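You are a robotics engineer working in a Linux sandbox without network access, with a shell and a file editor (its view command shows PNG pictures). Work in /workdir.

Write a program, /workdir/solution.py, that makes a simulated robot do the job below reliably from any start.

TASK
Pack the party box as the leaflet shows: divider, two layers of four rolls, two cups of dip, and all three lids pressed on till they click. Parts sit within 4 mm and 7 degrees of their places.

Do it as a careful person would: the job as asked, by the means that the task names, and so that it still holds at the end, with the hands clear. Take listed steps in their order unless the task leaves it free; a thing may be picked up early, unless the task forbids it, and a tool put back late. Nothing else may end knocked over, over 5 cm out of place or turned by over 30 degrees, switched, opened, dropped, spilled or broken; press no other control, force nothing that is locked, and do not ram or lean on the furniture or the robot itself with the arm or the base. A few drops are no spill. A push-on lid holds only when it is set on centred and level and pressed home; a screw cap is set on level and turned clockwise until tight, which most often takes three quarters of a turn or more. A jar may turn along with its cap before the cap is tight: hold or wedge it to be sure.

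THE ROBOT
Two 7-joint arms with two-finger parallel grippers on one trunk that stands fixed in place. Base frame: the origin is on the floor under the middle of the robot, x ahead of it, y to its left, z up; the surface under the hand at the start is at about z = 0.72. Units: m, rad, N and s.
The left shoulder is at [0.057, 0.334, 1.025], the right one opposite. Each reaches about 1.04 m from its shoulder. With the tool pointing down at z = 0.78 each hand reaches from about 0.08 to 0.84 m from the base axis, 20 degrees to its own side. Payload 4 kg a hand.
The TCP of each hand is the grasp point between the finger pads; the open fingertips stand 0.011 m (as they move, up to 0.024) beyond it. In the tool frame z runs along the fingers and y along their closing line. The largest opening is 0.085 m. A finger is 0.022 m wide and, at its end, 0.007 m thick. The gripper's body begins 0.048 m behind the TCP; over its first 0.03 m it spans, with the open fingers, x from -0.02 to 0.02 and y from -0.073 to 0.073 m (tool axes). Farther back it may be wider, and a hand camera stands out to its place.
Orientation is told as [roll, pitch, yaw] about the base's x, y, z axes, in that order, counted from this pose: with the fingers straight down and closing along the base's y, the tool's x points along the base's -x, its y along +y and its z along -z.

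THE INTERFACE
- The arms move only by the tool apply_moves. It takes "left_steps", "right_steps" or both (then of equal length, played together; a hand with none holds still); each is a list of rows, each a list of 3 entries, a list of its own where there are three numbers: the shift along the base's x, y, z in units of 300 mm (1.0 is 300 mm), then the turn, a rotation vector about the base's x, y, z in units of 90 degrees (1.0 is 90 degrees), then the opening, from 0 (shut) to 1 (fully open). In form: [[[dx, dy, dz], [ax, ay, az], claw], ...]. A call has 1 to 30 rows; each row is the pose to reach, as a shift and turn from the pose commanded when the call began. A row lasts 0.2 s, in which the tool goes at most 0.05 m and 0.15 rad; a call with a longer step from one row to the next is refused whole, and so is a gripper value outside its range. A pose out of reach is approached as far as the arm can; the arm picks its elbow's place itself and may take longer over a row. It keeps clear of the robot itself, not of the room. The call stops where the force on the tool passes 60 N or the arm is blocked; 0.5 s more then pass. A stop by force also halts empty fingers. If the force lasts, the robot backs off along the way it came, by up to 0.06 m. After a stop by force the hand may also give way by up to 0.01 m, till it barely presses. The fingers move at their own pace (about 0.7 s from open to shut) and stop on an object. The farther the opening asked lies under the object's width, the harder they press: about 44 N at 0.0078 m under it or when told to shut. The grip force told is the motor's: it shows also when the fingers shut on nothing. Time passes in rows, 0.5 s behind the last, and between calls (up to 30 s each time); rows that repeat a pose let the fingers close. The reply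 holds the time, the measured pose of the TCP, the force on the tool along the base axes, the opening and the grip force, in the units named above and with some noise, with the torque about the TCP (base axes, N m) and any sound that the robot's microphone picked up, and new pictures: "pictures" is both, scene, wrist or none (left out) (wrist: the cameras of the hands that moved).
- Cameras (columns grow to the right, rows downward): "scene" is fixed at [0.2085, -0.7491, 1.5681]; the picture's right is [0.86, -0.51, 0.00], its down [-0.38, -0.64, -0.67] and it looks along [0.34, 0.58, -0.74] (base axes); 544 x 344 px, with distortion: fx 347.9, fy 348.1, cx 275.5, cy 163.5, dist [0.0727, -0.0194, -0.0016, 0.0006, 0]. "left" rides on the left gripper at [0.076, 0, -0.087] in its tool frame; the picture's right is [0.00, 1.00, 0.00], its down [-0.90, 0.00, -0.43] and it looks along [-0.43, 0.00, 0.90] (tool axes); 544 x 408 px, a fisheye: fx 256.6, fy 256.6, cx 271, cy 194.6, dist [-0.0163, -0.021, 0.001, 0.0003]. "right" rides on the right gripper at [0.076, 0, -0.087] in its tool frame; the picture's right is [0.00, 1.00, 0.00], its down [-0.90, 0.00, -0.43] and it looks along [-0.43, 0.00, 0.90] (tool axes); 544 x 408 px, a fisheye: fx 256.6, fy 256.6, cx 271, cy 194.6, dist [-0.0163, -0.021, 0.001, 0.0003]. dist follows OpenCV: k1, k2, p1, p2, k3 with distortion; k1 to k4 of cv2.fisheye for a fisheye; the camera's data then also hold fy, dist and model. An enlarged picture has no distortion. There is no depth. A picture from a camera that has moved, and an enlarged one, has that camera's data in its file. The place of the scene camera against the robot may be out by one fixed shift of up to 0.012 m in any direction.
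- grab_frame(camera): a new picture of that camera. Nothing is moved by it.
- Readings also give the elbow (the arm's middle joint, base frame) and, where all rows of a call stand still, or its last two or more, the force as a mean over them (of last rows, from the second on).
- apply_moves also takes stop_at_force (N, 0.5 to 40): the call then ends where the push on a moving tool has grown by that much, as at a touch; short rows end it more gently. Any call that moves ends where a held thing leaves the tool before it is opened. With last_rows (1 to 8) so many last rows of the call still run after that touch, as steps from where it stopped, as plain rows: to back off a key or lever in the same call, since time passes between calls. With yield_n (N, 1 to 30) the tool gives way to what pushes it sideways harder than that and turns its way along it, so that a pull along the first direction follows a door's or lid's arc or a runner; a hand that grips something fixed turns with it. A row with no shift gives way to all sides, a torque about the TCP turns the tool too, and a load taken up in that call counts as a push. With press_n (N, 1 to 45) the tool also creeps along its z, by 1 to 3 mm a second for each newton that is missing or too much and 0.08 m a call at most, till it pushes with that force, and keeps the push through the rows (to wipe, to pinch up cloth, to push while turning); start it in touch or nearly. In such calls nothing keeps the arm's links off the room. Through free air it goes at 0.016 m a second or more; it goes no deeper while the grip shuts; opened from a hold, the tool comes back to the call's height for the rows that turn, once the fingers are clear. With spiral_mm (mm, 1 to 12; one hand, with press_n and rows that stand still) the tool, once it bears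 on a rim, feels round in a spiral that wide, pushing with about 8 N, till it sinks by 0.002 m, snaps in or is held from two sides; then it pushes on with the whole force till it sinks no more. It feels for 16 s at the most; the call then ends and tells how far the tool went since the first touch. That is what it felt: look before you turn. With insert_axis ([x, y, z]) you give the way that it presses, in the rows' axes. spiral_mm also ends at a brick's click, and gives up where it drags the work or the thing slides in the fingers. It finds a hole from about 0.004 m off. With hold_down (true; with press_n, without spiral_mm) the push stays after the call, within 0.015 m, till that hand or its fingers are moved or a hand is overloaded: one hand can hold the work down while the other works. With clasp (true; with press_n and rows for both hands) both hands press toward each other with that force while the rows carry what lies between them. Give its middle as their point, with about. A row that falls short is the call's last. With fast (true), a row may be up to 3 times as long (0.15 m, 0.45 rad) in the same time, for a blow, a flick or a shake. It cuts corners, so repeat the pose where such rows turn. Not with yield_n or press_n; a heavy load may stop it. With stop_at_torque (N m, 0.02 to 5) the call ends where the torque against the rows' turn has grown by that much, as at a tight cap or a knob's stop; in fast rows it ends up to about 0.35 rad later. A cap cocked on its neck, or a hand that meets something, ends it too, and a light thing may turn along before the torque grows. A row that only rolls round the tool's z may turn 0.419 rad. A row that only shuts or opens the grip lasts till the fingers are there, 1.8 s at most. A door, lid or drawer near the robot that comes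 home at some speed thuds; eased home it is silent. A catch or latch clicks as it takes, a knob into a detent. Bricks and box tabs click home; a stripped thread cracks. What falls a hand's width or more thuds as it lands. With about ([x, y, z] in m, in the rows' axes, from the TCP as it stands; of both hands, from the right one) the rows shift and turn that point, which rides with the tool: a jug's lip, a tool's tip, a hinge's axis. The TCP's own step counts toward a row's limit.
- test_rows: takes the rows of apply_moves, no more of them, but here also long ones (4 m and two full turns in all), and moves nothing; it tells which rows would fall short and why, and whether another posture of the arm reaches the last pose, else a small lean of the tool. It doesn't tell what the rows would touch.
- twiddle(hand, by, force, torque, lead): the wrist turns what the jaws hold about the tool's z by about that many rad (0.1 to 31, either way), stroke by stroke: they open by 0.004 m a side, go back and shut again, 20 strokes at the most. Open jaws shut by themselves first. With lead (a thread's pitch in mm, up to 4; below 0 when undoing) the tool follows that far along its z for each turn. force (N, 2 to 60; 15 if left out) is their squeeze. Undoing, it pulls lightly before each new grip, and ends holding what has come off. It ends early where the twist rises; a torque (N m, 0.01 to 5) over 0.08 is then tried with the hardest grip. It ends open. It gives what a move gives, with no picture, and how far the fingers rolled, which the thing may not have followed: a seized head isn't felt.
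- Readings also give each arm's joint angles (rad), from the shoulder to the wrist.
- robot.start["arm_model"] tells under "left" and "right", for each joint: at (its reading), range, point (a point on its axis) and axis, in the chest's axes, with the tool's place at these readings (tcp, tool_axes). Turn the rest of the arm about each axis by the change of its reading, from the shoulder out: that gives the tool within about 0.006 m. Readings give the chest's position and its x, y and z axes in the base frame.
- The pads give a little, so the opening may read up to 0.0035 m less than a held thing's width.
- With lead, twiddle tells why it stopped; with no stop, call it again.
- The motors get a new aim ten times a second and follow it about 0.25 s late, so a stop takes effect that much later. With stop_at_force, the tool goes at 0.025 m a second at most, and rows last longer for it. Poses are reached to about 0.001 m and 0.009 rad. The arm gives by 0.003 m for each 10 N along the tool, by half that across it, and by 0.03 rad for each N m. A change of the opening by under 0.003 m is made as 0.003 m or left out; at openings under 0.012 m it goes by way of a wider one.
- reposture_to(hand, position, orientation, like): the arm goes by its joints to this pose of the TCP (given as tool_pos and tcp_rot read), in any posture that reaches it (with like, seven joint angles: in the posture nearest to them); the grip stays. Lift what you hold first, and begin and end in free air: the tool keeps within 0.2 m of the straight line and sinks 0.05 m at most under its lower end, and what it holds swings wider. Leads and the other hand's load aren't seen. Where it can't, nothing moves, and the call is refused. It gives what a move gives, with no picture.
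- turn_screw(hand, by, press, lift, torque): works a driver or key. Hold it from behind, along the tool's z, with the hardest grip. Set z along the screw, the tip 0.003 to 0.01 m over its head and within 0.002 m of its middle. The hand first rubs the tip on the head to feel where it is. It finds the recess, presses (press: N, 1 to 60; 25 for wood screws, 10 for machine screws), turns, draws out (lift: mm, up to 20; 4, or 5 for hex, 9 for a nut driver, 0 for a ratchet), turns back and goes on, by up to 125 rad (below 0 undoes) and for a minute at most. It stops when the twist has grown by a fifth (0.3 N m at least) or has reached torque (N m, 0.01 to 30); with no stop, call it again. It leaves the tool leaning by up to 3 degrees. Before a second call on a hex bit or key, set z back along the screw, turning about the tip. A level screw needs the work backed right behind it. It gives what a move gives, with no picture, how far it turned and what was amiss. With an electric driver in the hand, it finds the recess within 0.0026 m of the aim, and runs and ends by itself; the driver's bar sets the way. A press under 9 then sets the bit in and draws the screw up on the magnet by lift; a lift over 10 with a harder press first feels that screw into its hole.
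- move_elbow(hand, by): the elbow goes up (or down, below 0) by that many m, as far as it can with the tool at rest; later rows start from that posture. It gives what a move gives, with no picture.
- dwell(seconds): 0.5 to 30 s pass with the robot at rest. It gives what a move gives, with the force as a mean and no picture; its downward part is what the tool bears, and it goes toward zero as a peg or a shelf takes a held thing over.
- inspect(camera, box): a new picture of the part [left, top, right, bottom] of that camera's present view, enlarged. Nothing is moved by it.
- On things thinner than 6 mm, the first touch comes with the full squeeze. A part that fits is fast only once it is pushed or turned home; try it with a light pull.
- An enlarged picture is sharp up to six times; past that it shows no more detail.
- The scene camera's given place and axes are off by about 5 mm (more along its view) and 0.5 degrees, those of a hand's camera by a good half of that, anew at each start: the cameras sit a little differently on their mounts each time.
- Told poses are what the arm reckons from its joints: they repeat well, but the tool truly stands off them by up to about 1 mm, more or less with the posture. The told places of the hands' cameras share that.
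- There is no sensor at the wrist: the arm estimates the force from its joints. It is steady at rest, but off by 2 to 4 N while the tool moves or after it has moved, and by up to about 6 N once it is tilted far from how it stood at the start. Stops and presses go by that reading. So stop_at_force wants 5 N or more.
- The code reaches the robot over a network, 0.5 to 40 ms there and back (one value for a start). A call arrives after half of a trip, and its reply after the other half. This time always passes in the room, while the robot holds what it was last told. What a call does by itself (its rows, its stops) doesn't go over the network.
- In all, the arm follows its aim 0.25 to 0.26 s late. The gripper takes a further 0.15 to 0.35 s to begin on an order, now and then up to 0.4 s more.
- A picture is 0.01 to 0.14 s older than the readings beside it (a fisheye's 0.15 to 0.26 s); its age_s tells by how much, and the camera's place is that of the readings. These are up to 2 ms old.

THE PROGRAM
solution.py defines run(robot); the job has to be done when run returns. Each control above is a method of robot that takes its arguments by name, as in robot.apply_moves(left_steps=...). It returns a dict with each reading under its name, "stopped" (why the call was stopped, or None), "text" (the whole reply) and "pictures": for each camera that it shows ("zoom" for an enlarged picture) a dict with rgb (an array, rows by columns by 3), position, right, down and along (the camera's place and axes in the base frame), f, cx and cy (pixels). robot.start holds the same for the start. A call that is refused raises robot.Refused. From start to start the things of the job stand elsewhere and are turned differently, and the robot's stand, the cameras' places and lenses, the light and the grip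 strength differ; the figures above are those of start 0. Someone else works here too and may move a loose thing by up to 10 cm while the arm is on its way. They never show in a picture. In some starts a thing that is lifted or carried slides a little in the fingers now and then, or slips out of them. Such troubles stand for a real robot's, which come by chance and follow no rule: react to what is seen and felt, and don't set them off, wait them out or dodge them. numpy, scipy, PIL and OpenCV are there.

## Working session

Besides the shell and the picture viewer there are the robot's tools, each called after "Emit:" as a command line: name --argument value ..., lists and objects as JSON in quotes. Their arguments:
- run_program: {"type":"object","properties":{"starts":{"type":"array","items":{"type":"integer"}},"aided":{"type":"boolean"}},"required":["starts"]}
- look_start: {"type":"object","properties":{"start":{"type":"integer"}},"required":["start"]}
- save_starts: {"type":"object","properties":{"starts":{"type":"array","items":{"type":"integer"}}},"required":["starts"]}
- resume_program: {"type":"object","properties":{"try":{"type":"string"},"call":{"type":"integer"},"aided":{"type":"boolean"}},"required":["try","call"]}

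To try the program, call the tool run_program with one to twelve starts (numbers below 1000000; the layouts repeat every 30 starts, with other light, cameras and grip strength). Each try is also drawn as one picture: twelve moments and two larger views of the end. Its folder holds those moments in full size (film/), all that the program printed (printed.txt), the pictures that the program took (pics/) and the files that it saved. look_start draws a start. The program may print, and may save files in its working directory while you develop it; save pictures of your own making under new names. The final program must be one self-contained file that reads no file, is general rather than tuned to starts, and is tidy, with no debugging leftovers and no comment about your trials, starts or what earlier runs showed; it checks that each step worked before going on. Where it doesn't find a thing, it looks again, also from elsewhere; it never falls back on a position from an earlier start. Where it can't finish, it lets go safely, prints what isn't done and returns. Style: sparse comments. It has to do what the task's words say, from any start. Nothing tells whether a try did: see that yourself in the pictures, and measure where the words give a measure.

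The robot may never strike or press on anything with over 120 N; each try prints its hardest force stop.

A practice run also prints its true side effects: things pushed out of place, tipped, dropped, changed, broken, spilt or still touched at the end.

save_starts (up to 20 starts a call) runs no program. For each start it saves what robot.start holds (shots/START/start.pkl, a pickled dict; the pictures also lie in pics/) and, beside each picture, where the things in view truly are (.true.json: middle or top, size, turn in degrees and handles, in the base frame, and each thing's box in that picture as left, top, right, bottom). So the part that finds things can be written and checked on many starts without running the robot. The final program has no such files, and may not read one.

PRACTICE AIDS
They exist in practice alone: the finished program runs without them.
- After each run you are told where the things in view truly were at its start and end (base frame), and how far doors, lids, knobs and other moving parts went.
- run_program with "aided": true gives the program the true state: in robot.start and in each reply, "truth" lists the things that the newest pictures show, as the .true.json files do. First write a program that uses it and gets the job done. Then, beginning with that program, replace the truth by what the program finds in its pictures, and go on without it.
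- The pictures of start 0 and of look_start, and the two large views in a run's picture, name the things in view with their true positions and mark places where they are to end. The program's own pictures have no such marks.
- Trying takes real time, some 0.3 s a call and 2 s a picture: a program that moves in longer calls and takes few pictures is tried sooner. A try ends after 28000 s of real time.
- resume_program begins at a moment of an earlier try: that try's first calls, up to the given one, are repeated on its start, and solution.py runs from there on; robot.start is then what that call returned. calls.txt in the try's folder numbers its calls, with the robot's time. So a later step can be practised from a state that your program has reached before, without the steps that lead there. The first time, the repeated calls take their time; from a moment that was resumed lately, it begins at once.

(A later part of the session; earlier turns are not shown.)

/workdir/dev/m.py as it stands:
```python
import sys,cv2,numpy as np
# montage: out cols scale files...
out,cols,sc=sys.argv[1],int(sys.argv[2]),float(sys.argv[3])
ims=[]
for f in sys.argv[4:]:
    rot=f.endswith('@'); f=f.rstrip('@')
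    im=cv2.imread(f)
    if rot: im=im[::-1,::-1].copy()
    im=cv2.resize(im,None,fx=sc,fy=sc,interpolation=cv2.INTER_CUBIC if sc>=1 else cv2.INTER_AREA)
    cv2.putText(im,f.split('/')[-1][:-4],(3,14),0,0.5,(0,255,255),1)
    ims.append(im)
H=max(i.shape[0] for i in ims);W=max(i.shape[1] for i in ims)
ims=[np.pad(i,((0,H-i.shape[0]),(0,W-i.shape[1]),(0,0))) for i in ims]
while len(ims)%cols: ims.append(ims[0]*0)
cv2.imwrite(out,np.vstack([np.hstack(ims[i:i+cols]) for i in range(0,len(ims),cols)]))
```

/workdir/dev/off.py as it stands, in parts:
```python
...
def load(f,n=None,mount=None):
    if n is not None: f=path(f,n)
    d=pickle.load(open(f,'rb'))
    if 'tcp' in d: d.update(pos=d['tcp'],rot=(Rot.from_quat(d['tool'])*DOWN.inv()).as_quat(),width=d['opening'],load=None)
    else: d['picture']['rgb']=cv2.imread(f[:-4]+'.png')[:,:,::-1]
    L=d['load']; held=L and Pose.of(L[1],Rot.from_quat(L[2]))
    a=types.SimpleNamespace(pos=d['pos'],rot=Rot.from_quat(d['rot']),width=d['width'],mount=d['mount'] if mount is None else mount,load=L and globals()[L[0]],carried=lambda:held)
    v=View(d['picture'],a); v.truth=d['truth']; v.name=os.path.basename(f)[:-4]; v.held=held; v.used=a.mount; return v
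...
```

View /workdir/runs/037_start3/film.png

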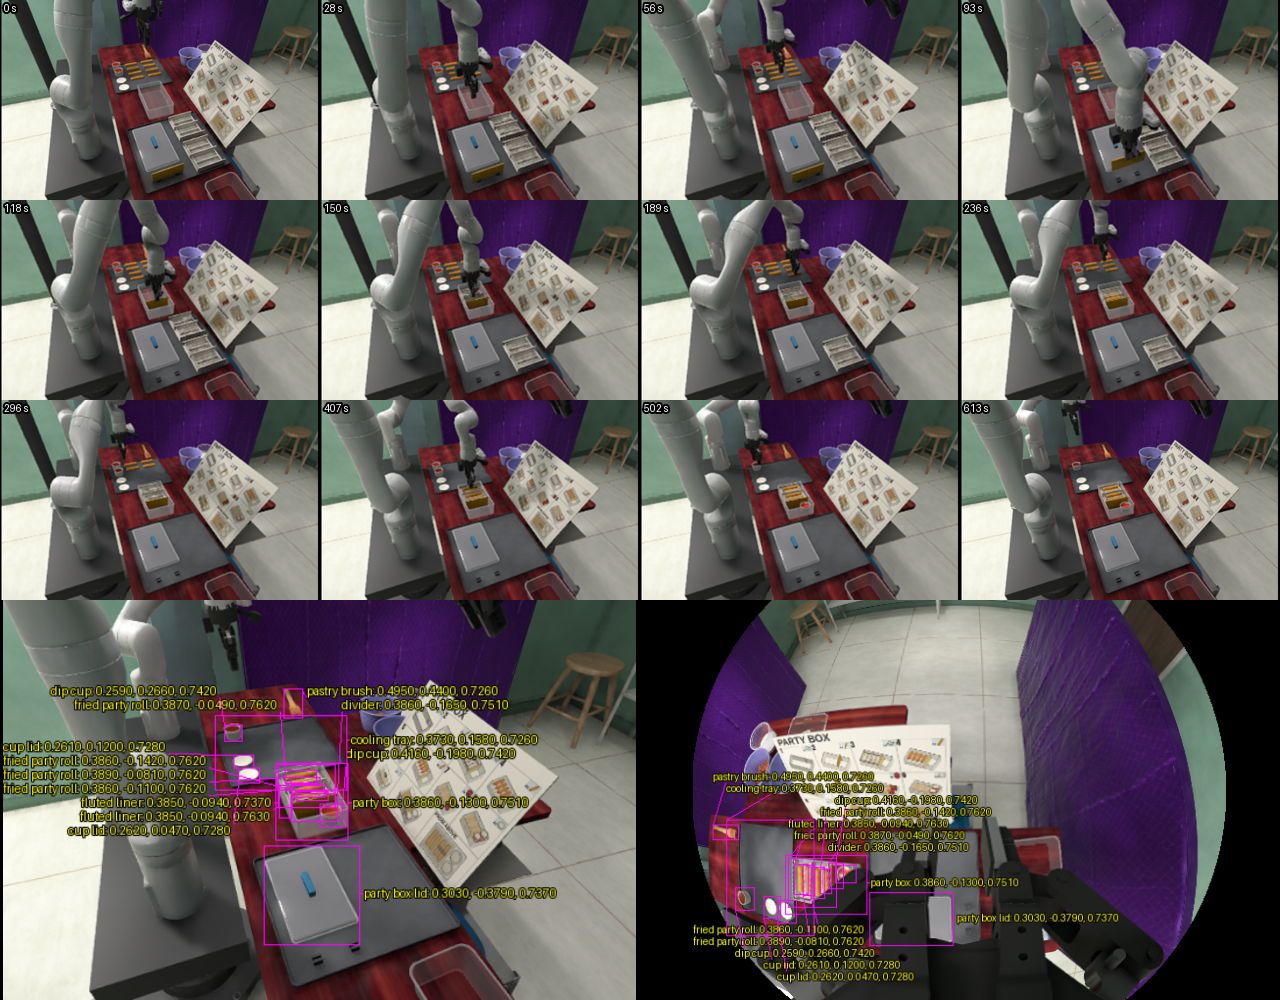

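```bash
cd /workdir; ls runs/037_start3 | grep -v "pkl\|^[0-9]"; ls runs/037_start3/film; tail -n 70 runs/037_start3/calls.txt | head -30 | cut -c1-260;  cut -c1-150 runs/037_start22/log.txt | grep -v "grip\|  top\|near "
```

```text
calls.txt
film
film.png
log.txt
pics
printed.txt
solution.py
00_0s.png
01_28s.png
02_56s.png
03_93s.png
04_118s.png
05_150s.png
06_189s.png
07_236s.png
08_296s.png
09_407s.png
10_502s.png
11_613s.png
491 558.0 s apply_moves
492 558.7 s apply_moves
493 559.6 s apply_moves
494 560.5 s apply_moves
495 561.6 s apply_moves
496 562.7 s apply_moves
497 564.2 s apply_moves
498 564.2 s grab_frame
499 565.5 s apply_moves
500 566.2 s apply_moves
501 566.2 s grab_frame
502 567.0 s apply_moves
503 567.9 s apply_moves
504 568.6 s apply_moves
505 569.3 s apply_moves
506 570.0 s apply_moves
507 570.7 s apply_moves
508 571.4 s apply_moves
509 572.1 s apply_moves
510 572.9 s apply_moves
511 573.5 s apply_moves
512 574.2 s apply_moves
513 575.0 s apply_moves
514 575.7 s apply_moves
515 576.4 s apply_moves
516 577.1 s apply_moves
517 577.8 s apply_moves
518 578.5 s apply_moves
519 579.2 s apply_moves
520 579.9 s apply_moves
000 == finding the box 0.0
001 sighted box 1 [[557.8 -240.3 777.3 a83.3 s1.00]]
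007 mount right [ 0.7 -1.3 -3.5] [0.04 0.01 0.25] [559.6 -242.2 782.0 a83.1 s0.99] [1.   1.   1.   1.   1.   0.99]
007 ribs [[90, 90, 90, 90, 90, 90], [-7, -5, -9, -1, -1, -3]]
013 mount left [ 1.8  3.1 -4.5] [ 0.42 -0.24 -0.03] [558.7 -240.9 782.0 a83.1 s0.97] [1.   1.   1.   1.   0.96 0.98]
013 ribs [[90, 90, 90, 90, 89, 90], [-9, 1, -4, -12, -11, -1]]
013 == divider 42.0
013 sighted divider 0 []
015 sighted divider 1 [[504.8 -637.3 778.0 a0.1 s0.99]]
019 lowered -1.6 [ 1.8 -1.3  0.7] False
021   try 0.0 0.0 762.2 in
021 lowered -0.0 [ 0.4 -1.1  3.9] False
022 CHECK divider [-35.4   0.8  -4. ] [0.  0.  0.2] 0.84 true (-35 1 -31 a0 t0)
022 == liner 1 117.8
022 sighted liner 2 [[669.1 -443.6 750.2 a-0.4 s0.80], [668.9 -594.2 750.9 a-0.2 s0.76]]
024 SLIP liner [ 0.6671 -0.4453  0.7992] False
025 search liner 0.19 [656.9 -446.0 750.0 a180.6 s0.20] [[638.7 -454.2 751.1 a0.5 s0.87], [667.7 -595.3 750.4 a-0.0 s0.84]]
029 lowered 1.0 [ 1.1 -1.3  5.2] False
030 CHECK liner [ 35.1   0.  -30.9] [ 0.1  0.2 -0.6] 0.98 true (34 0 -45 a0 t0)
030 == roll 1 of layer 1 157.6
030 sighted roll 8 [[658.8 120.9 734.0 a1.9 s1.00], [661.6 10.6 734.0 a1.0 s1.00], [657.8 176.1 734.0 a1.6 s1.00], [660.2 65.7 734.0 a1.1 s1.00], [553
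035 CHECK roll [-14.1   2.1 -46. ] [0.  0.  1.1] 1.0 true (-15 2 -46 a1 t36)
036   box [-0.42  0.1 ] 0.08 0.68
036   nudge [ 2.6 -2.1] touch -2.0 False [-1.2 -1.4  4.3]
037 CHECK roll [-12.3  -0.  -46. ] [0.  0.  0.8] 1.0 true (-13 -1 -46 a1 t36)
037 == roll 2 of layer 1 200.1
042 CHECK roll [ 21.3   0.  -46. ] [ 0.   0.  -0.4] 1.0 true (20 -1 -46 a0 t0)
042 == roll 3 of layer 1 227.8
047 CHECK roll [ 51.8   1.6 -46. ] [ 0.   0.  -0.4] 1.0 true (51 1 -46 a0 t0)
047 == roll 4 of layer 1 253.3
051   box [-1.26  0.09] -0.06 0.84
052 CHECK roll [ 81.2   1.1 -46. ] [ 0.   0.  -0.4] 1.0 true (80 2 -46 a0 t36)
052 == liner 2 280.6
054 sighted liner 1 [[667.7 -594.2 751.3 a0.1 s0.77]]
058 lowered 1.1 [ 1.2 -0.4  7.3] False
059 CHECK liner [34.4  0.2 -5.2] [-0.1  0.2 -0.3] 0.99 true (34 -2 -45 a0 t0) (34 0 -19 a0 t0)
059 == roll 1 of layer 2 322.4
059 sighted roll 4 [[657.5 175.8 734.0 a1.8 s1.00], [659.9 65.5 734.0 a1.1 s1.00], [658.7 120.7 734.0 a1.8 s1.00], [550.2 173.5 734.0 a1.7 s1.00]]
064 CHECK roll [-13.    0.7 -20. ] [ 0.   0.  -0.1] 1.0 true (-14 0 -20 a0 t19) (-13 -1 -46 a1 t36)
064 == roll 2 of layer 2 348.5
069 CHECK roll [ 19.6   0.6 -20. ] [0.  0.  0.7] 1.0 true (19 0 -20 a1 t0) (20 -1 -46 a0 t0)
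069 == roll 3 of layer 2 376.2
074 CHECK roll [ 50.4  -0.7 -20. ] [ 0.   0.  -0.2] 1.0 true (49 -1 -20 a0 t0) (51 1 -46 a0 t0)
074 == roll 4 of layer 2 406.0
079 CHECK roll [ 84.7   0.4 -20. ] [ 0.   0.  -0.4] 1.0 true (84 0 -20 a0 t36) (81 1 -46 a0 t36)
080   nudge [-3.2 -0.4] touch -1.7 False [-0.6  0.9  1.6]
081 CHECK roll [ 84.    0.1 -20. ] [ 0.   0.  -0.3] 1.0 true (83 0 -20 a0 t36) (81 1 -46 a0 t36)
081 == cup 1 446.5
081 sighted cup 2 [[460.4 91.8 760.0 a0.0 s0.92], [458.5 165.5 760.0 a0.0 s0.86]]
086 release [-68.6 -29.9 -31. ] [-0.3 -0.2]
088 cup [-68.23 -30.73] 1.0
088 == cup 2 484.8
093 release [-68.3  29.8 -30.6] [ 0.2 -0.2]
095 cup [-68.58  28.81] 0.97
095 == cup lid 1 515.0
095 sighted cup lid 2 [[462.0 18.9 733.0 a0.0 s0.96], [463.7 -54.5 733.0 a0.0 s0.82]]
101 cup [-67.65 -31.03] 1.0
105 lid [-68.  -31.    4.4] [ 0. -0.] 0.97
106 HEARD snap
106   push -1.9 [-0.6 -0.2 11.6] True
108 lid [-68.4 -30.8   3.1] [-0. -0.] 0.96
108 == cup lid 2 564.8
114 cup [-68.61  28.84] 0.97
118 lid [-68.9  28.5   4.5] [-0. -0.] 1.0
119 HEARD snap
119   push -1.9 [-1.6 -0.6 19.3] True
121 lid [-68.7  29.    3.3] [ 0. -0.] 1.0
121 == box lid 621.6
121 sighted box lid 1 [[504.4 -486.6 745.1 a90.0 s0.84]]
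122 search box lid 0.19 [505.4 -485.1 745.1 a89.9 s0.50] [[504.9 -487.3 749.1 a89.9 s0.97]]
125 lowered 1.1 [ 0.5 -0.9  6.9] False
126 search box 0.19 [560.1 -242.0 782.0 a83.3 s0.79] [[559.2 -250.4 782.7 a83.3 s0.77]]
126 box [559.2 -250.4 782.7 a83.3 s0.77] 7.895954790809117
126 CHECK box lid [ 7.3 -1.5 17.5] [ 0.7 -0.1  0. ] 0.97 true
128 search box 0.19 [561.0 -250.4 782.0 a83.2 s0.78] [[560.8 -249.5 780.7 a83.1 s0.99]]
128 held box lid [ 0.2 -0.8  1.8] [ 0. -0.  0.] 0.99
129   box [-3.36  0.12] -0.06 0.71
130 search box 0.19 [561.3 -248.5 782.0 a83.2 s0.80] [[526.9 -203.5 778.2 a172.9 s0.94]]
131 search box 0.19 [527.9 -203.9 778.2 a172.9 s0.71] [[561.7 -243.0 781.9 a83.1 s1.00]]
132 box [562.0 -242.9 781.9 a83.2 s0.99] 7.57538290539983
133 held box lid [ 0.3  0.6 -8. ] [0. 0. 0.] 1.0
133 lowered 1.0 [ 0.1 -0.4  5.5] False
134 search box 0.19 [561.7 -242.2 782.0 a83.1 s0.79] [[560.7 -250.5 782.6 a83.1 s0.77]]
134 box [560.7 -250.5 782.6 a83.1 s0.77] 8.029564250076014
134 CHECK box lid [ 7.9 -1.3 17.5] [0.5 0.3 0.2] 0.97 true
136 search box 0.19 [561.6 -250.4 782.0 a83.2 s0.80] [[562.5 -242.7 782.0 a83.2 s1.00]]
136 box [562.5 -242.7 782.0 a83.2 s1.00] 7.661999313758856
136 held box lid [ 0.9 -0.2  2.5] [-0. -0.  0.] 0.88
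137 held box lid [ 0.3  1.  -1.8] [0.  0.  0.1] 1.0
137 STOP stopped in row 5 (right hand): the force on the tool changed by as much as was asked; the commanded pose now l
137 lowered 7.2 [ 1.1 -1.   1.1] True
138 held box lid [ 0.6  1.6 -1.5] [-0.   0.  -0.3] 0.88
139 held box lid [-0.8 -1.3 -3.9] [0.  0.  0.4] 0.91
139 lowered 1.4 [0.6 0.6 6.4] False
140 search box 0.19 [562.5 -242.4 782.0 a83.0 s0.82] [[561.6 -250.7 782.6 a83.0 s0.81]]
140 box [561.6 -250.7 782.6 a83.0 s0.81] 7.8553737097049865
140 CHECK box lid [ 7.2 -1.8 17.6] [ 0.9 -0.2 -0. ] 0.99 true
142 search box 0.19 [562.7 -249.7 782.0 a83.0 s0.80] [[562.6 -250.1 781.2 a83.0 s0.99]]
142 held box lid [ 0.5 -0.6  2.3] [ 0.   0.  -0.1] 0.88
143   box [1.66 0.19] -0.04 0.63
143 STOP stopped in row 4 (right hand): the force on the tool changed by as much as was asked; the commanded pose now l
143 lowered 3.9 [ 1.1 -0.2  2. ] True
144 box [563.8 -242.9 782.0 a83.0 s0.99] 5.227162871752297
144 held box lid [ 0.2 -1.2 -3.7] [-0.   0.   0.5] 0.79
145 held box lid [ 0.4  1.2 -2.2] [-0.  -0.  -0.2] 0.9
145 lowered 1.5 [-1.6 -0.7  6.5] False
146 search box 0.19 [563.7 -243.1 782.0 a82.9 s0.82] [[563.8 -243.5 782.9 a82.9 s0.96]]
146 CHECK box lid [-0.6 -1.8 17.5] [ 1. -0.  0.] 0.98 true
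147 HEARD snap
147   push 1.7 [-8.2 -2.2 32. ] True
148 search box 0.19 [565.1 -243.9 782.0 a82.9 s0.81] [[565.3 -243.3 782.9 a82.9 s0.96]]
148 CHECK box lid [ 0.5 -1.  17.4] [ 0.1 -0.1 -0.1] 0.97 true
```

```bash
cd /workdir; python dev/m.py pics/m.png 3 1.0 runs/037_start3/film/10_502s.png runs/037_start3/film/11_613s.png runs/037_start3/film/08_296s.png runs/037_start22/12[34569]*.png runs/037_start22/130*.png
```

```text
(no output)
```

View /workdir/pics/m.png

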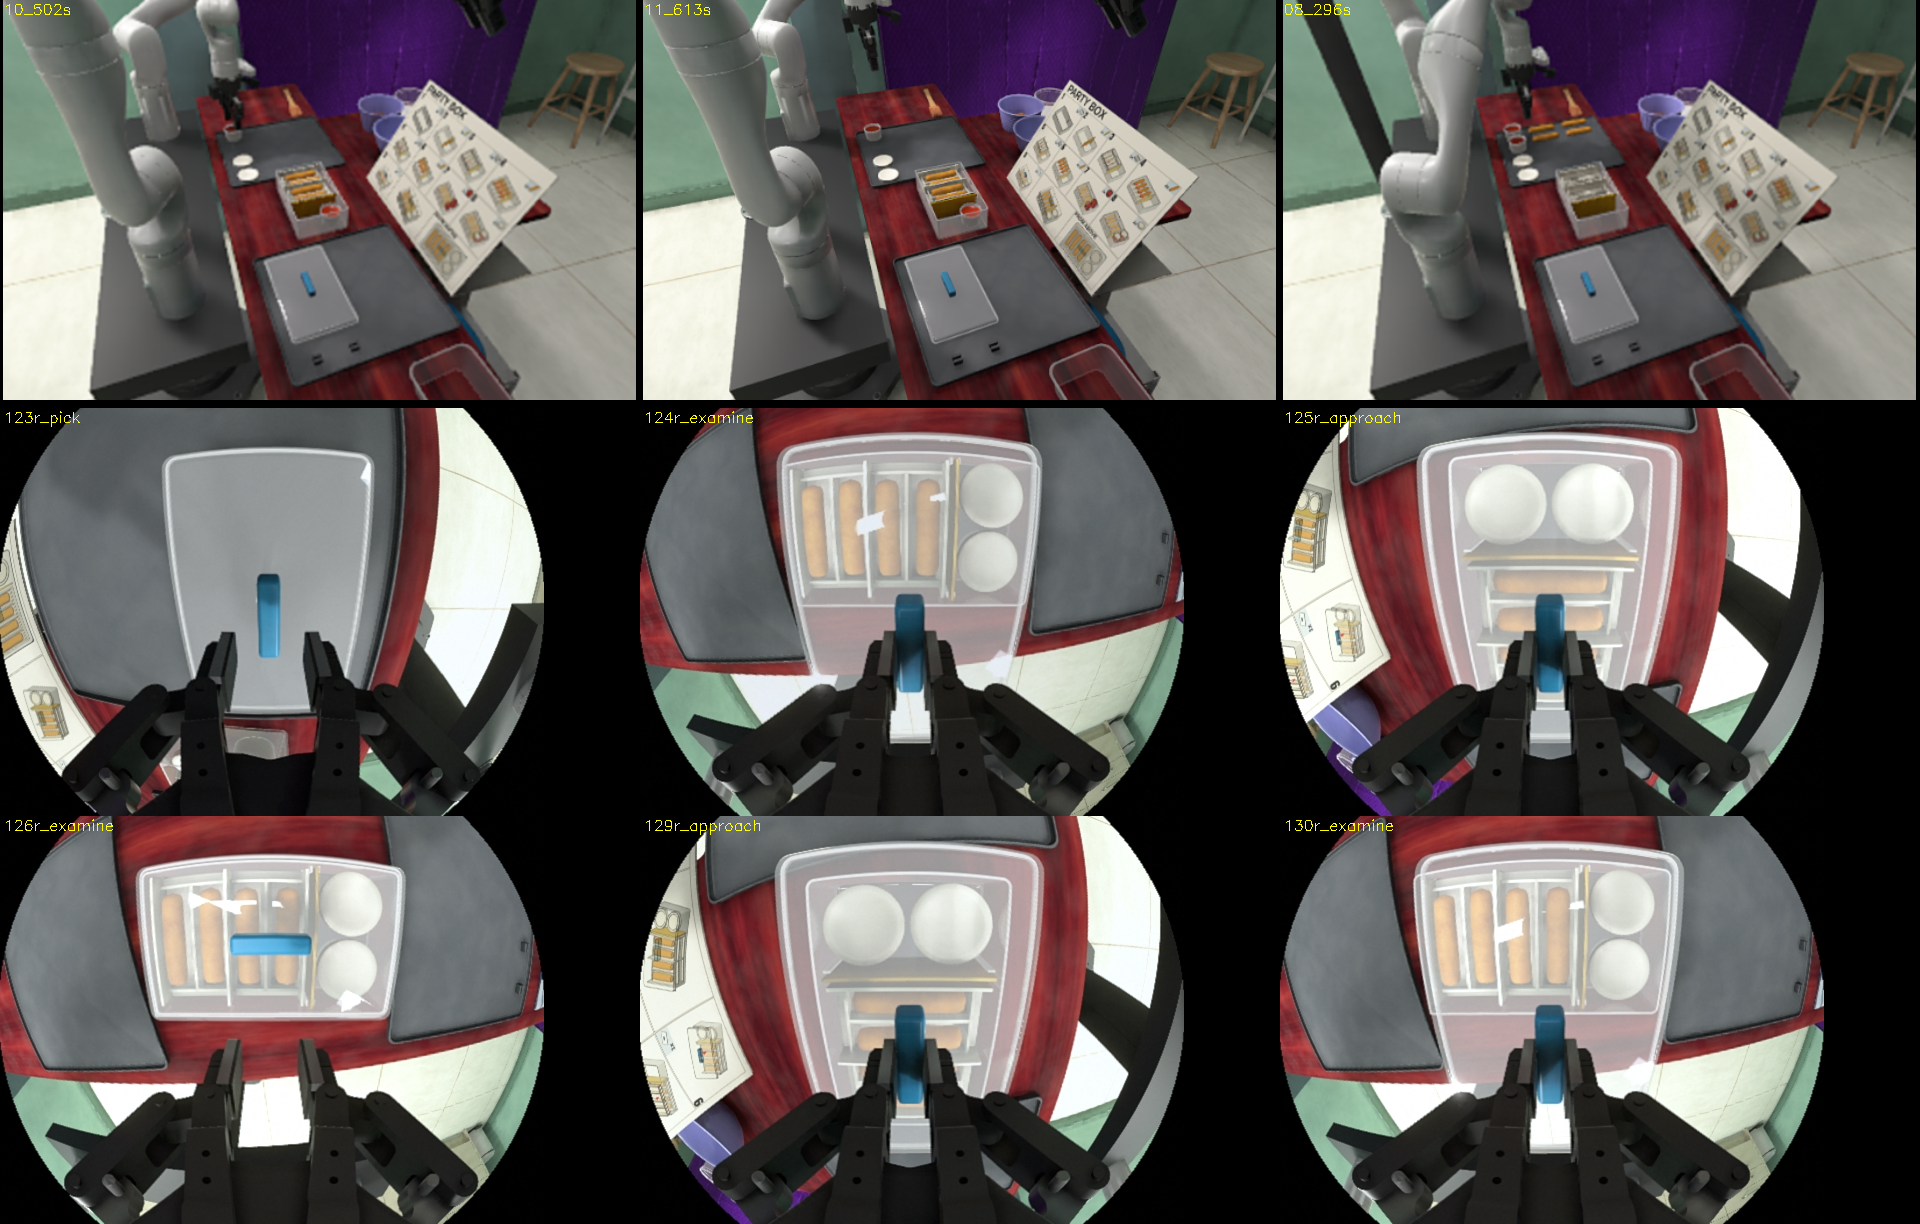

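```bash
cd /workdir; awk '$2>432 && $2<475' runs/037_start3/calls.txt | awk '{printf "%s:%s:%s ", $1,$2,substr($4,1,5)}'; cat > solution.py <<'E'
import numpy as np
def run(robot):
    r=robot.start
    def show(r): print({k:np.round(r[k],3).tolist() for k in r if k.startswith('left_') and k[5:] in ('tool_pos','tcp_rot','joint angles','elbow','wrist_force')})
    r=robot.dwell(seconds=0.5)
    show(r); print(r['text'][:900])
    r=robot.move_elbow(hand='left',by=0.2); show(r); print(r['text'][:300])
E
```

```text
332:433.3:apply 333:434.2:apply 334:435.1:apply 335:436.2:apply 336:437.1:apply 337:438.2:apply 338:439.7:apply 339:439.7:grab_ 340:439.8:inspe 341:440.5:apply 342:445.3:apply 343:445.3:grab_ 344:446.4:apply 345:448.3:apply 346:448.3:grab_ 347:449.1:apply 348:450.0:apply 349:450.7:apply 350:451.4:apply 351:452.1:apply 352:452.8:apply 353:453.5:apply 354:454.2:apply 355:454.9:apply 356:455.6:apply 357:456.3:apply 358:457.0:apply 359:457.7:apply 360:458.4:apply 361:459.1:apply 362:459.8:apply 363:460.5:apply 364:461.2:apply 365:461.9:apply 366:462.6:apply 367:463.3:apply 368:464.0:apply 369:465.1:apply 370:466.2:apply 371:467.1:apply 372:468.2:apply 373:469.8:apply 374:469.8:grab_ 375:470.8:apply 376:471.6:apply 377:471.7:grab_ 378:472.5:apply 379:473.6:apply 380:474.3:apply 
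```

Emit:
resume_program --try "runs/037_start3" --call 490

```text
start 3: the program ran to its end; ended at 560 s after 2 calls; force stops 0; side effects: none; picture: runs/038_start3/film.png
truly, at the start (base frame, m): party box middle [0.385, -0.13, 0.751], turned -90.0 degrees; divider middle [0.307, -0.529, 0.751], turned -88.0 degrees; fluted liner middle [0.464, -0.332, 0.737], turned -88.0 degrees; fried party roll middle [0.458, 0.274, 0.734], turned 1.0 degrees; fried party roll middle [0.459, 0.219, 0.734], turned 1.0 degrees; fried party roll middle [0.46, 0.164, 0.734], turned 1.0 degrees; fried party roll middle [0.461, 0.109, 0.734], turned 1.0 degrees; fluted liner middle [0.469, -0.482, 0.737], turned -88.0 degrees; fried party roll middle [0.351, 0.273, 0.734], turned 1.0 degrees; fried party roll middle [0.352, 0.218, 0.734], turned 1.0 degrees; fried party roll middle [0.353, 0.163, 0.734], turned 1.0 degrees; fried party roll middle [0.354, 0.108, 0.734], turned 1.0 degrees; dip cup middle [0.259, 0.266, 0.742], turned -89.0 degrees; dip cup middle [0.26, 0.193, 0.742], turned -89.0 degrees; cup lid middle [0.261, 0.12, 0.728], turned -89.0 degrees; cup lid middle [0.262, 0.047, 0.728], turned -89.0 degrees
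truly, at the end (base frame, m): party box middle [0.386, -0.13, 0.751], turned -90.0 degrees; divider middle [0.386, -0.165, 0.751], turned -90.0 degrees; fluted liner middle [0.385, -0.094, 0.737], turned -90.0 degrees; fried party roll middle [0.387, -0.049, 0.762], turned 0.0 degrees; fried party roll middle [0.386, -0.11, 0.762], turned 0.0 degrees; fried party roll middle [0.385, -0.049, 0.736], turned 0.0 degrees; fried party roll middle [0.385, -0.11, 0.736], turned 0.0 degrees; fluted liner middle [0.385, -0.094, 0.763], turned -90.0 degrees; fried party roll middle [0.389, -0.081, 0.762], turned 0.0 degrees; fried party roll middle [0.386, -0.142, 0.762], turned 0.0 degrees; fried party roll middle [0.385, -0.078, 0.736], turned 0.0 degrees; fried party roll middle [0.386, -0.14, 0.736], turned 0.0 degrees; dip cup middle [0.259, 0.266, 0.742], turned -89.0 degrees; dip cup middle [0.416, -0.198, 0.742], turned -56.0 degrees; cup lid middle [0.261, 0.12, 0.728], turned -89.0 degrees; cup lid middle [0.262, 0.047, 0.728], turned -89.0 degrees
{'left_tool_pos': [0.265, 0.264, 0.784], 'left_tcp_rot': [-0.01, -0.032, -3.14], 'left_wrist_force': [1.4, 0.2, 0.3], 'left_joint angles': [-0.538, 1.134, -1.494, 2.527, 1.332, 1.175, -1.92], 'left_elbow': [0.379, 0.533, 1.209]}
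clock: 558.3
left_tool_pos: [0.2649, 0.2638, 0.7838]
left_tcp_rot: [-0.01, -0.032, -3.14]
left_wrist_force: [1.4, 0.2, 0.3]
left_mean force: [1.39, 0.26, 0.41]
left_torque: [-0.17, 0.1, 0.13]
left_gripper_width: 0.0645
left_gripper_force: 0.0
left_joint angles: [-0.538, 1.134, -1.494, 2.527, 1.332, 1.175, -1.92]
left_elbow: [0.379, 0.5331, 1.2091]
right_tool_pos: [0.4798, -0.4999, 1.2801]
right_tcp_rot: [0.004, 0.7, 3.137]
right_wrist_force: [0.2, -1.3, 1.3]
right_mean force: [0.3, -1.31, 1.31]
right_torque: [0.04, -0.1, -0.05]
right_gripper_width: 0.0237
right_gripper_force: 0.1
right_joint angles: [-0.578, -0.072, 0.068, 1.41, -0.414, 1.236, 0.665]
right_elbow: [0.0321, -0.3181, 1.445]
chest position: [-0.0, 0.0, 1.0246]
chest axes: [[1.0, 0.0, 0.0], [0.0, 1.0, 0.0], [0.0, 0.0, 1.0]]
{'left_tool_pos': [0.265, 0.264, 0.784], 'left_tcp_rot': [-0.012, -0.029, -3.14], 'left_wrist_force': [1.1, -0.6, 0.1], 'left_joint angles': [-0.478, 0.84, -1.194, 2.529, 1.3, 0.794, -1.782], 'left_elbow': [0.33, 0.481, 1.31]}
clock: 559.9
left_tool_pos: [0.265, 0.2638, 0.7838]
left_tcp_rot: [-0.012, -0.029, -3.14]
left_wrist_force: [1.1, -0.6, 0.1]
left_torque: [0.09, 0.02, -0.02]
left_gripper_width: 0.0645
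left_gripper_force: 0.1
left_joint angles: [-0.478, 0.84, -1.194, 2.529, 1.3, 0.794, -1.782]
left_elbow: [0.3299, 0
```

```bash
cd /workdir; grep -h "sighted roll" runs/037*/log.txt runs/036*/log.txt | cut -c1-500; python dev/m.py pics/m.png 3 1.0 runs/037_start0/01[45]*.png runs/037_start0/03[3478]*.png
```

```text
027 sighted roll 10 [[667.7 108.7 734.0 a0.1 s1.00], [560.6 164.3 734.0 a0.1 s1.00], [668.1 274.1 734.0 a-0.0 s1.00], [560.5 109.1 734.0 a-0.1 s1.00], [667.9 163.9 734.0 a-0.1 s1.00], [668.0 219.0 734.0 a-0.0 s1.00], [560.5 219.5 734.0 a-0.1 s1.00], [560.6 274.5 734.0 a0.1 s1.00], [486.4 -673.6 734.0 a1.0 s0.87], [521.7 -542.7 734.0 a-0.4 s0.83]]
030 sighted roll 8 [[658.8 120.9 734.0 a1.9 s1.00], [661.6 10.6 734.0 a1.0 s1.00], [657.8 176.1 734.0 a1.6 s1.00], [660.2 65.7 734.0 a1.1 s1.00], [553.0 63.4 734.0 a1.1 s1.00], [554.1 8.1 734.0 a1.1 s1.00], [551.6 118.6 734.0 a1.1 s1.00], [550.3 173.7 734.0 a1.7 s1.00]]
059 sighted roll 4 [[657.5 175.8 734.0 a1.8 s1.00], [659.9 65.5 734.0 a1.1 s1.00], [658.7 120.7 734.0 a1.8 s1.00], [550.2 173.5 734.0 a1.7 s1.00]]
027 sighted roll 9 [[458.1 164.7 734.0 a0.7 s1.00], [457.3 219.7 734.0 a0.5 s1.00], [456.6 274.7 734.0 a0.6 s1.00], [458.7 109.5 734.0 a0.7 s1.00], [349.3 273.6 734.0 a0.4 s1.00], [350.1 218.4 734.0 a0.6 s1.00], [350.7 163.3 734.0 a0.7 s1.00], [351.8 108.1 734.0 a0.6 s1.00], [322.3 -533.7 734.0 a1.0 s0.81]]
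029 sighted roll 10 [[668.3 274.3 734.0 a-0.0 s0.96], [668.4 219.2 734.0 a0.1 s0.93], [668.4 108.6 734.0 a-0.0 s0.91], [559.5 109.0 734.0 a0.0 s0.89], [559.5 219.6 734.0 a-0.1 s0.89], [485.5 -675.1 734.0 a0.9 s0.87], [668.6 163.9 734.0 a-0.0 s0.87], [559.5 274.8 734.0 a-0.0 s0.87], [559.3 164.3 734.0 a0.1 s0.85], [521.4 -543.9 734.0 a178.5 s0.81]]
047 sighted roll 8 [[667.4 277.7 734.0 a0.2 s1.00], [559.8 277.7 734.0 a-0.1 s1.00], [667.8 167.2 734.0 a0.2 s0.96], [667.7 222.4 734.0 a0.2 s0.94], [668.1 111.9 734.0 a0.1 s0.93], [560.5 167.2 734.0 a0.1 s0.89], [560.4 222.4 734.0 a0.1 s0.89], [558.9 111.8 734.0 a0.1 s0.85]]
035 sighted roll 8 [[659.1 121.0 734.0 a1.7 s1.00], [657.8 176.2 734.0 a1.7 s1.00], [660.1 65.6 734.0 a0.8 s1.00], [661.4 10.4 734.0 a0.9 s1.00], [550.6 174.0 734.0 a1.7 s0.91], [550.3 118.6 734.0 a1.8 s0.89], [551.3 63.3 734.0 a1.1 s0.85], [554.6 8.1 734.0 a1.1 s0.83]]
029 sighted roll 9 [[457.8 275.5 734.0 a1.1 s1.00], [458.8 220.4 734.0 a0.6 s0.89], [322.8 -534.0 734.0 a0.4 s0.87], [351.3 108.4 734.0 a0.4 s0.87], [459.6 165.1 734.0 a0.5 s0.85], [349.0 274.4 734.0 a0.3 s0.85], [349.6 219.1 734.0 a0.4 s0.85], [350.3 163.7 734.0 a0.6 s0.83], [460.6 109.8 734.0 a0.7 s0.81]]
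041 sighted roll 7 [[457.7 275.5 734.0 a1.4 s0.91], [460.2 109.6 734.0 a0.5 s0.87], [459.5 164.9 734.0 a0.7 s0.85], [350.2 163.5 734.0 a0.6 s0.85], [351.0 108.2 734.0 a0.5 s0.85], [348.6 274.3 734.0 a0.4 s0.83], [349.3 218.9 734.0 a0.5 s0.81]]
027 sighted roll 10 [[622.1 277.9 734.0 a2.0 s1.00], [623.3 222.6 734.0 a0.9 s1.00], [624.3 167.5 734.0 a1.0 s1.00], [620.9 333.2 734.0 a1.8 s1.00], [515.6 220.2 734.0 a0.9 s1.00], [512.8 330.8 734.0 a0.9 s0.96], [515.0 275.5 734.0 a0.8 s0.94], [516.5 165.2 734.0 a0.7 s0.93], [448.4 -650.7 734.0 a0.2 s0.81], [420.8 -623.3 734.0 a4.8 s0.81]]
```

View /workdir/pics/m.png

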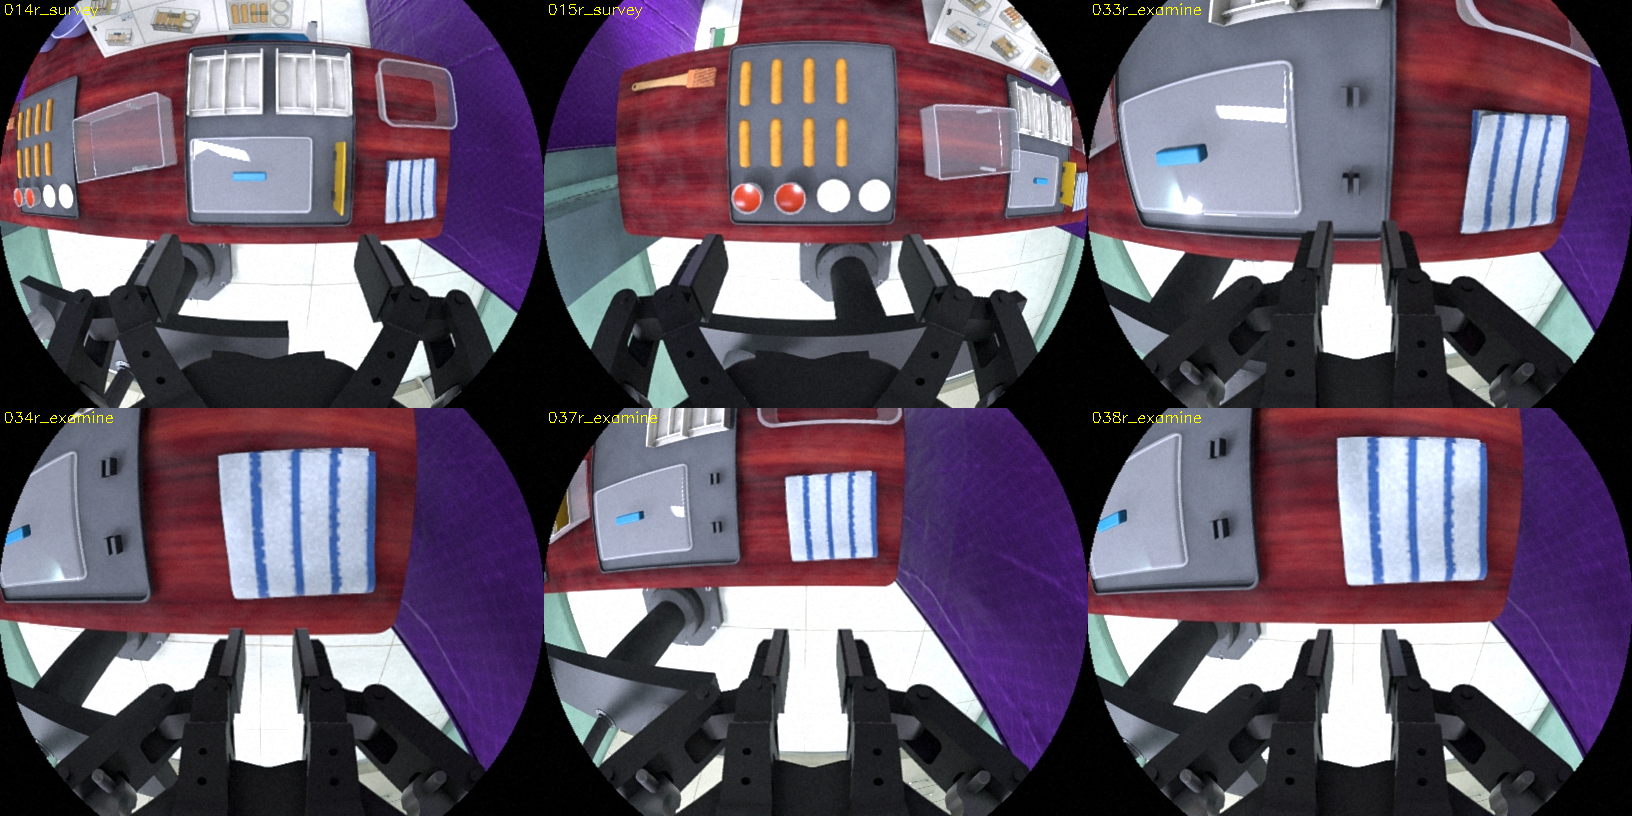

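```bash
cd /workdir; ls shots | wc -l; ls shots/0 shots/0/pics; python - <<'E'
import json,glob,cv2,numpy as np,collections
res=collections.defaultdict(list); names=collections.Counter()
for f in glob.glob('shots/*/pics/*.true.json'):
    im=cv2.imread(f.replace('.true.json','.png'))[:,:,::-1].astype(float)
    d=json.load(open(f)); d=d['things'] if isinstance(d,dict) and 'things' in d else d
    for t in d:
        names[t['name']]+=1
        if t['name'] in('fried party roll','divider','pastry brush'):
            b=t.get('box') or t.get('box_px'); x,y=int((b[0]+b[2])/2),int((b[1]+b[3])/2)
            if min(b[2]-b[0],b[3]-b[1])<5: continue
            c=im[y,x]; res[t['name']].append(c/(c.sum()+15))
print(names)
for k,v in res.items():
    v=np.array(v); print(k,len(v)); print(np.round(np.percentile(v,[1,5,25,50,75,95,99],axis=0).T,2)); print(np.round(np.percentile(v[:,1]/v[:,0],[1,5,25,50,75,95,99]),2), np.round(np.percentile(v[:,2]/v[:,0],[1,5,25,50,75,95,99]),2))
E
```

```text
30
shots/0:
pics
start.pkl

shots/0/pics:
000_left.json
000_left.png
000_left.true.json
000_right.json
000_right.png
000_right.true.json
000_scene.json
000_scene.png
000_scene.true.jsonTraceback (most recent call last):
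  File "<stdin>", line 9, in <module>
TypeError: 'NoneType' object is not subscriptable
```

```bash
cd /workdir; head -c 500 shots/0/pics/000_left.true.json; python - <<'E'
import json,glob,cv2,numpy as np,collections
res=collections.defaultdict(list); names=collections.Counter()
for f in glob.glob('shots/*/pics/*.true.json'):
    im=cv2.imread(f.replace('.true.json','.png'))[:,:,::-1].astype(float)
    d=json.load(open(f)); d=d['things'] if isinstance(d,dict) and 'things' in d else d
    for t in d:
        names[t['name']]+=1
        if t['name'] in('fried party roll','divider','pastry brush'):
            b=[v for k,v in t.items() if 'box' in k or 'pix' in k][0]; x,y=int((b[0]+b[2])/2),int((b[1]+b[3])/2)
            if min(b[2]-b[0],b[3]-b[1])<5: continue
            c=im[y,x]; res[t['name']].append(c/(c.sum()+15))
print(names)
for k,v in res.items():
    v=np.array(v); print(k,len(v)); print(np.round(np.percentile(v,[1,5,25,50,75,95,99],axis=0).T,2)); print(np.round(np.percentile(v[:,1]/v[:,0],[1,5,25,50,75,95,99]),2), np.round(np.percentile(v[:,2]/v[:,0],[1,5,25,50,75,95,99]),2))
E
```

```text
{"time_s": 0.0, "things": [{"name": "party box", "centre": [0.577, -0.145, 0.751], "size": [0.205, 0.125, 0.062], "yaw": -84.0, "tilt": 0, "foot_top_z": [0.72, 0.782], "box": [35, 148, 126, 234]}, {"name": "divider", "centre": [0.505, -0.537, 0.751], "size": [0.003, 0.118, 0.054], "yaw": -90.0, "tilt": 0, "foot_top_z": [0.724, 0.778], "box": [-5, 144, 11, 192]}, {"name": "fluted liner", "centre": [0.668, -0.345, 0.737], "size": [0.127, 0.114, 0.026], "yaw": -90.0, "tilt": 0, "foot_top_z": [0.724Traceback (most recent call last):
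  File "<stdin>", line 9, in <module>
IndexError: list index out of range
```

```bash
cd /workdir; python - <<'E'
import json,glob,cv2,numpy as np,collections
res=collections.defaultdict(list); names=collections.Counter()
for f in glob.glob('shots/*/pics/*.true.json'):
    im=cv2.imread(f.replace('.true.json','.png'))[:,:,::-1].astype(float)
    for t in json.load(open(f))['things']:
        names[t['name']]+=1
        if t['name'] in('fried party roll','divider','pastry brush') and 'box' in t:
            b=t['box']; x,y=int((b[0]+b[2])/2),int((b[1]+b[3])/2)
            if min(b[2]-b[0],b[3]-b[1])<5 or not (0<x<540 and 0<y<im.shape[0]): continue
            c=im[y,x]
            if c.sum()>90: res[t['name']].append(c/(c.sum()+15))
print(names)
q=[2,5,25,50,75,95,98]
for k,v in res.items():
    v=np.array(v); print(k,len(v)); print(np.round(np.percentile(v[:,1]/v[:,0],q),2), np.round(np.percentile(v[:,2]/v[:,0],q),2))
E
```

```text
Counter({'fried party roll': 720, 'fluted liner': 180, 'dip cup': 180, 'cup lid': 180, 'party box': 90, 'divider': 90})
divider 64
[0.7  0.7  0.76 0.79 0.81 0.86 0.88] [0.09 0.1  0.13 0.15 0.18 0.26 0.38]
fried party roll 714
[0.63 0.65 0.68 0.7  0.73 0.8  0.87] [0.18 0.2  0.24 0.27 0.29 0.38 0.44]
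```

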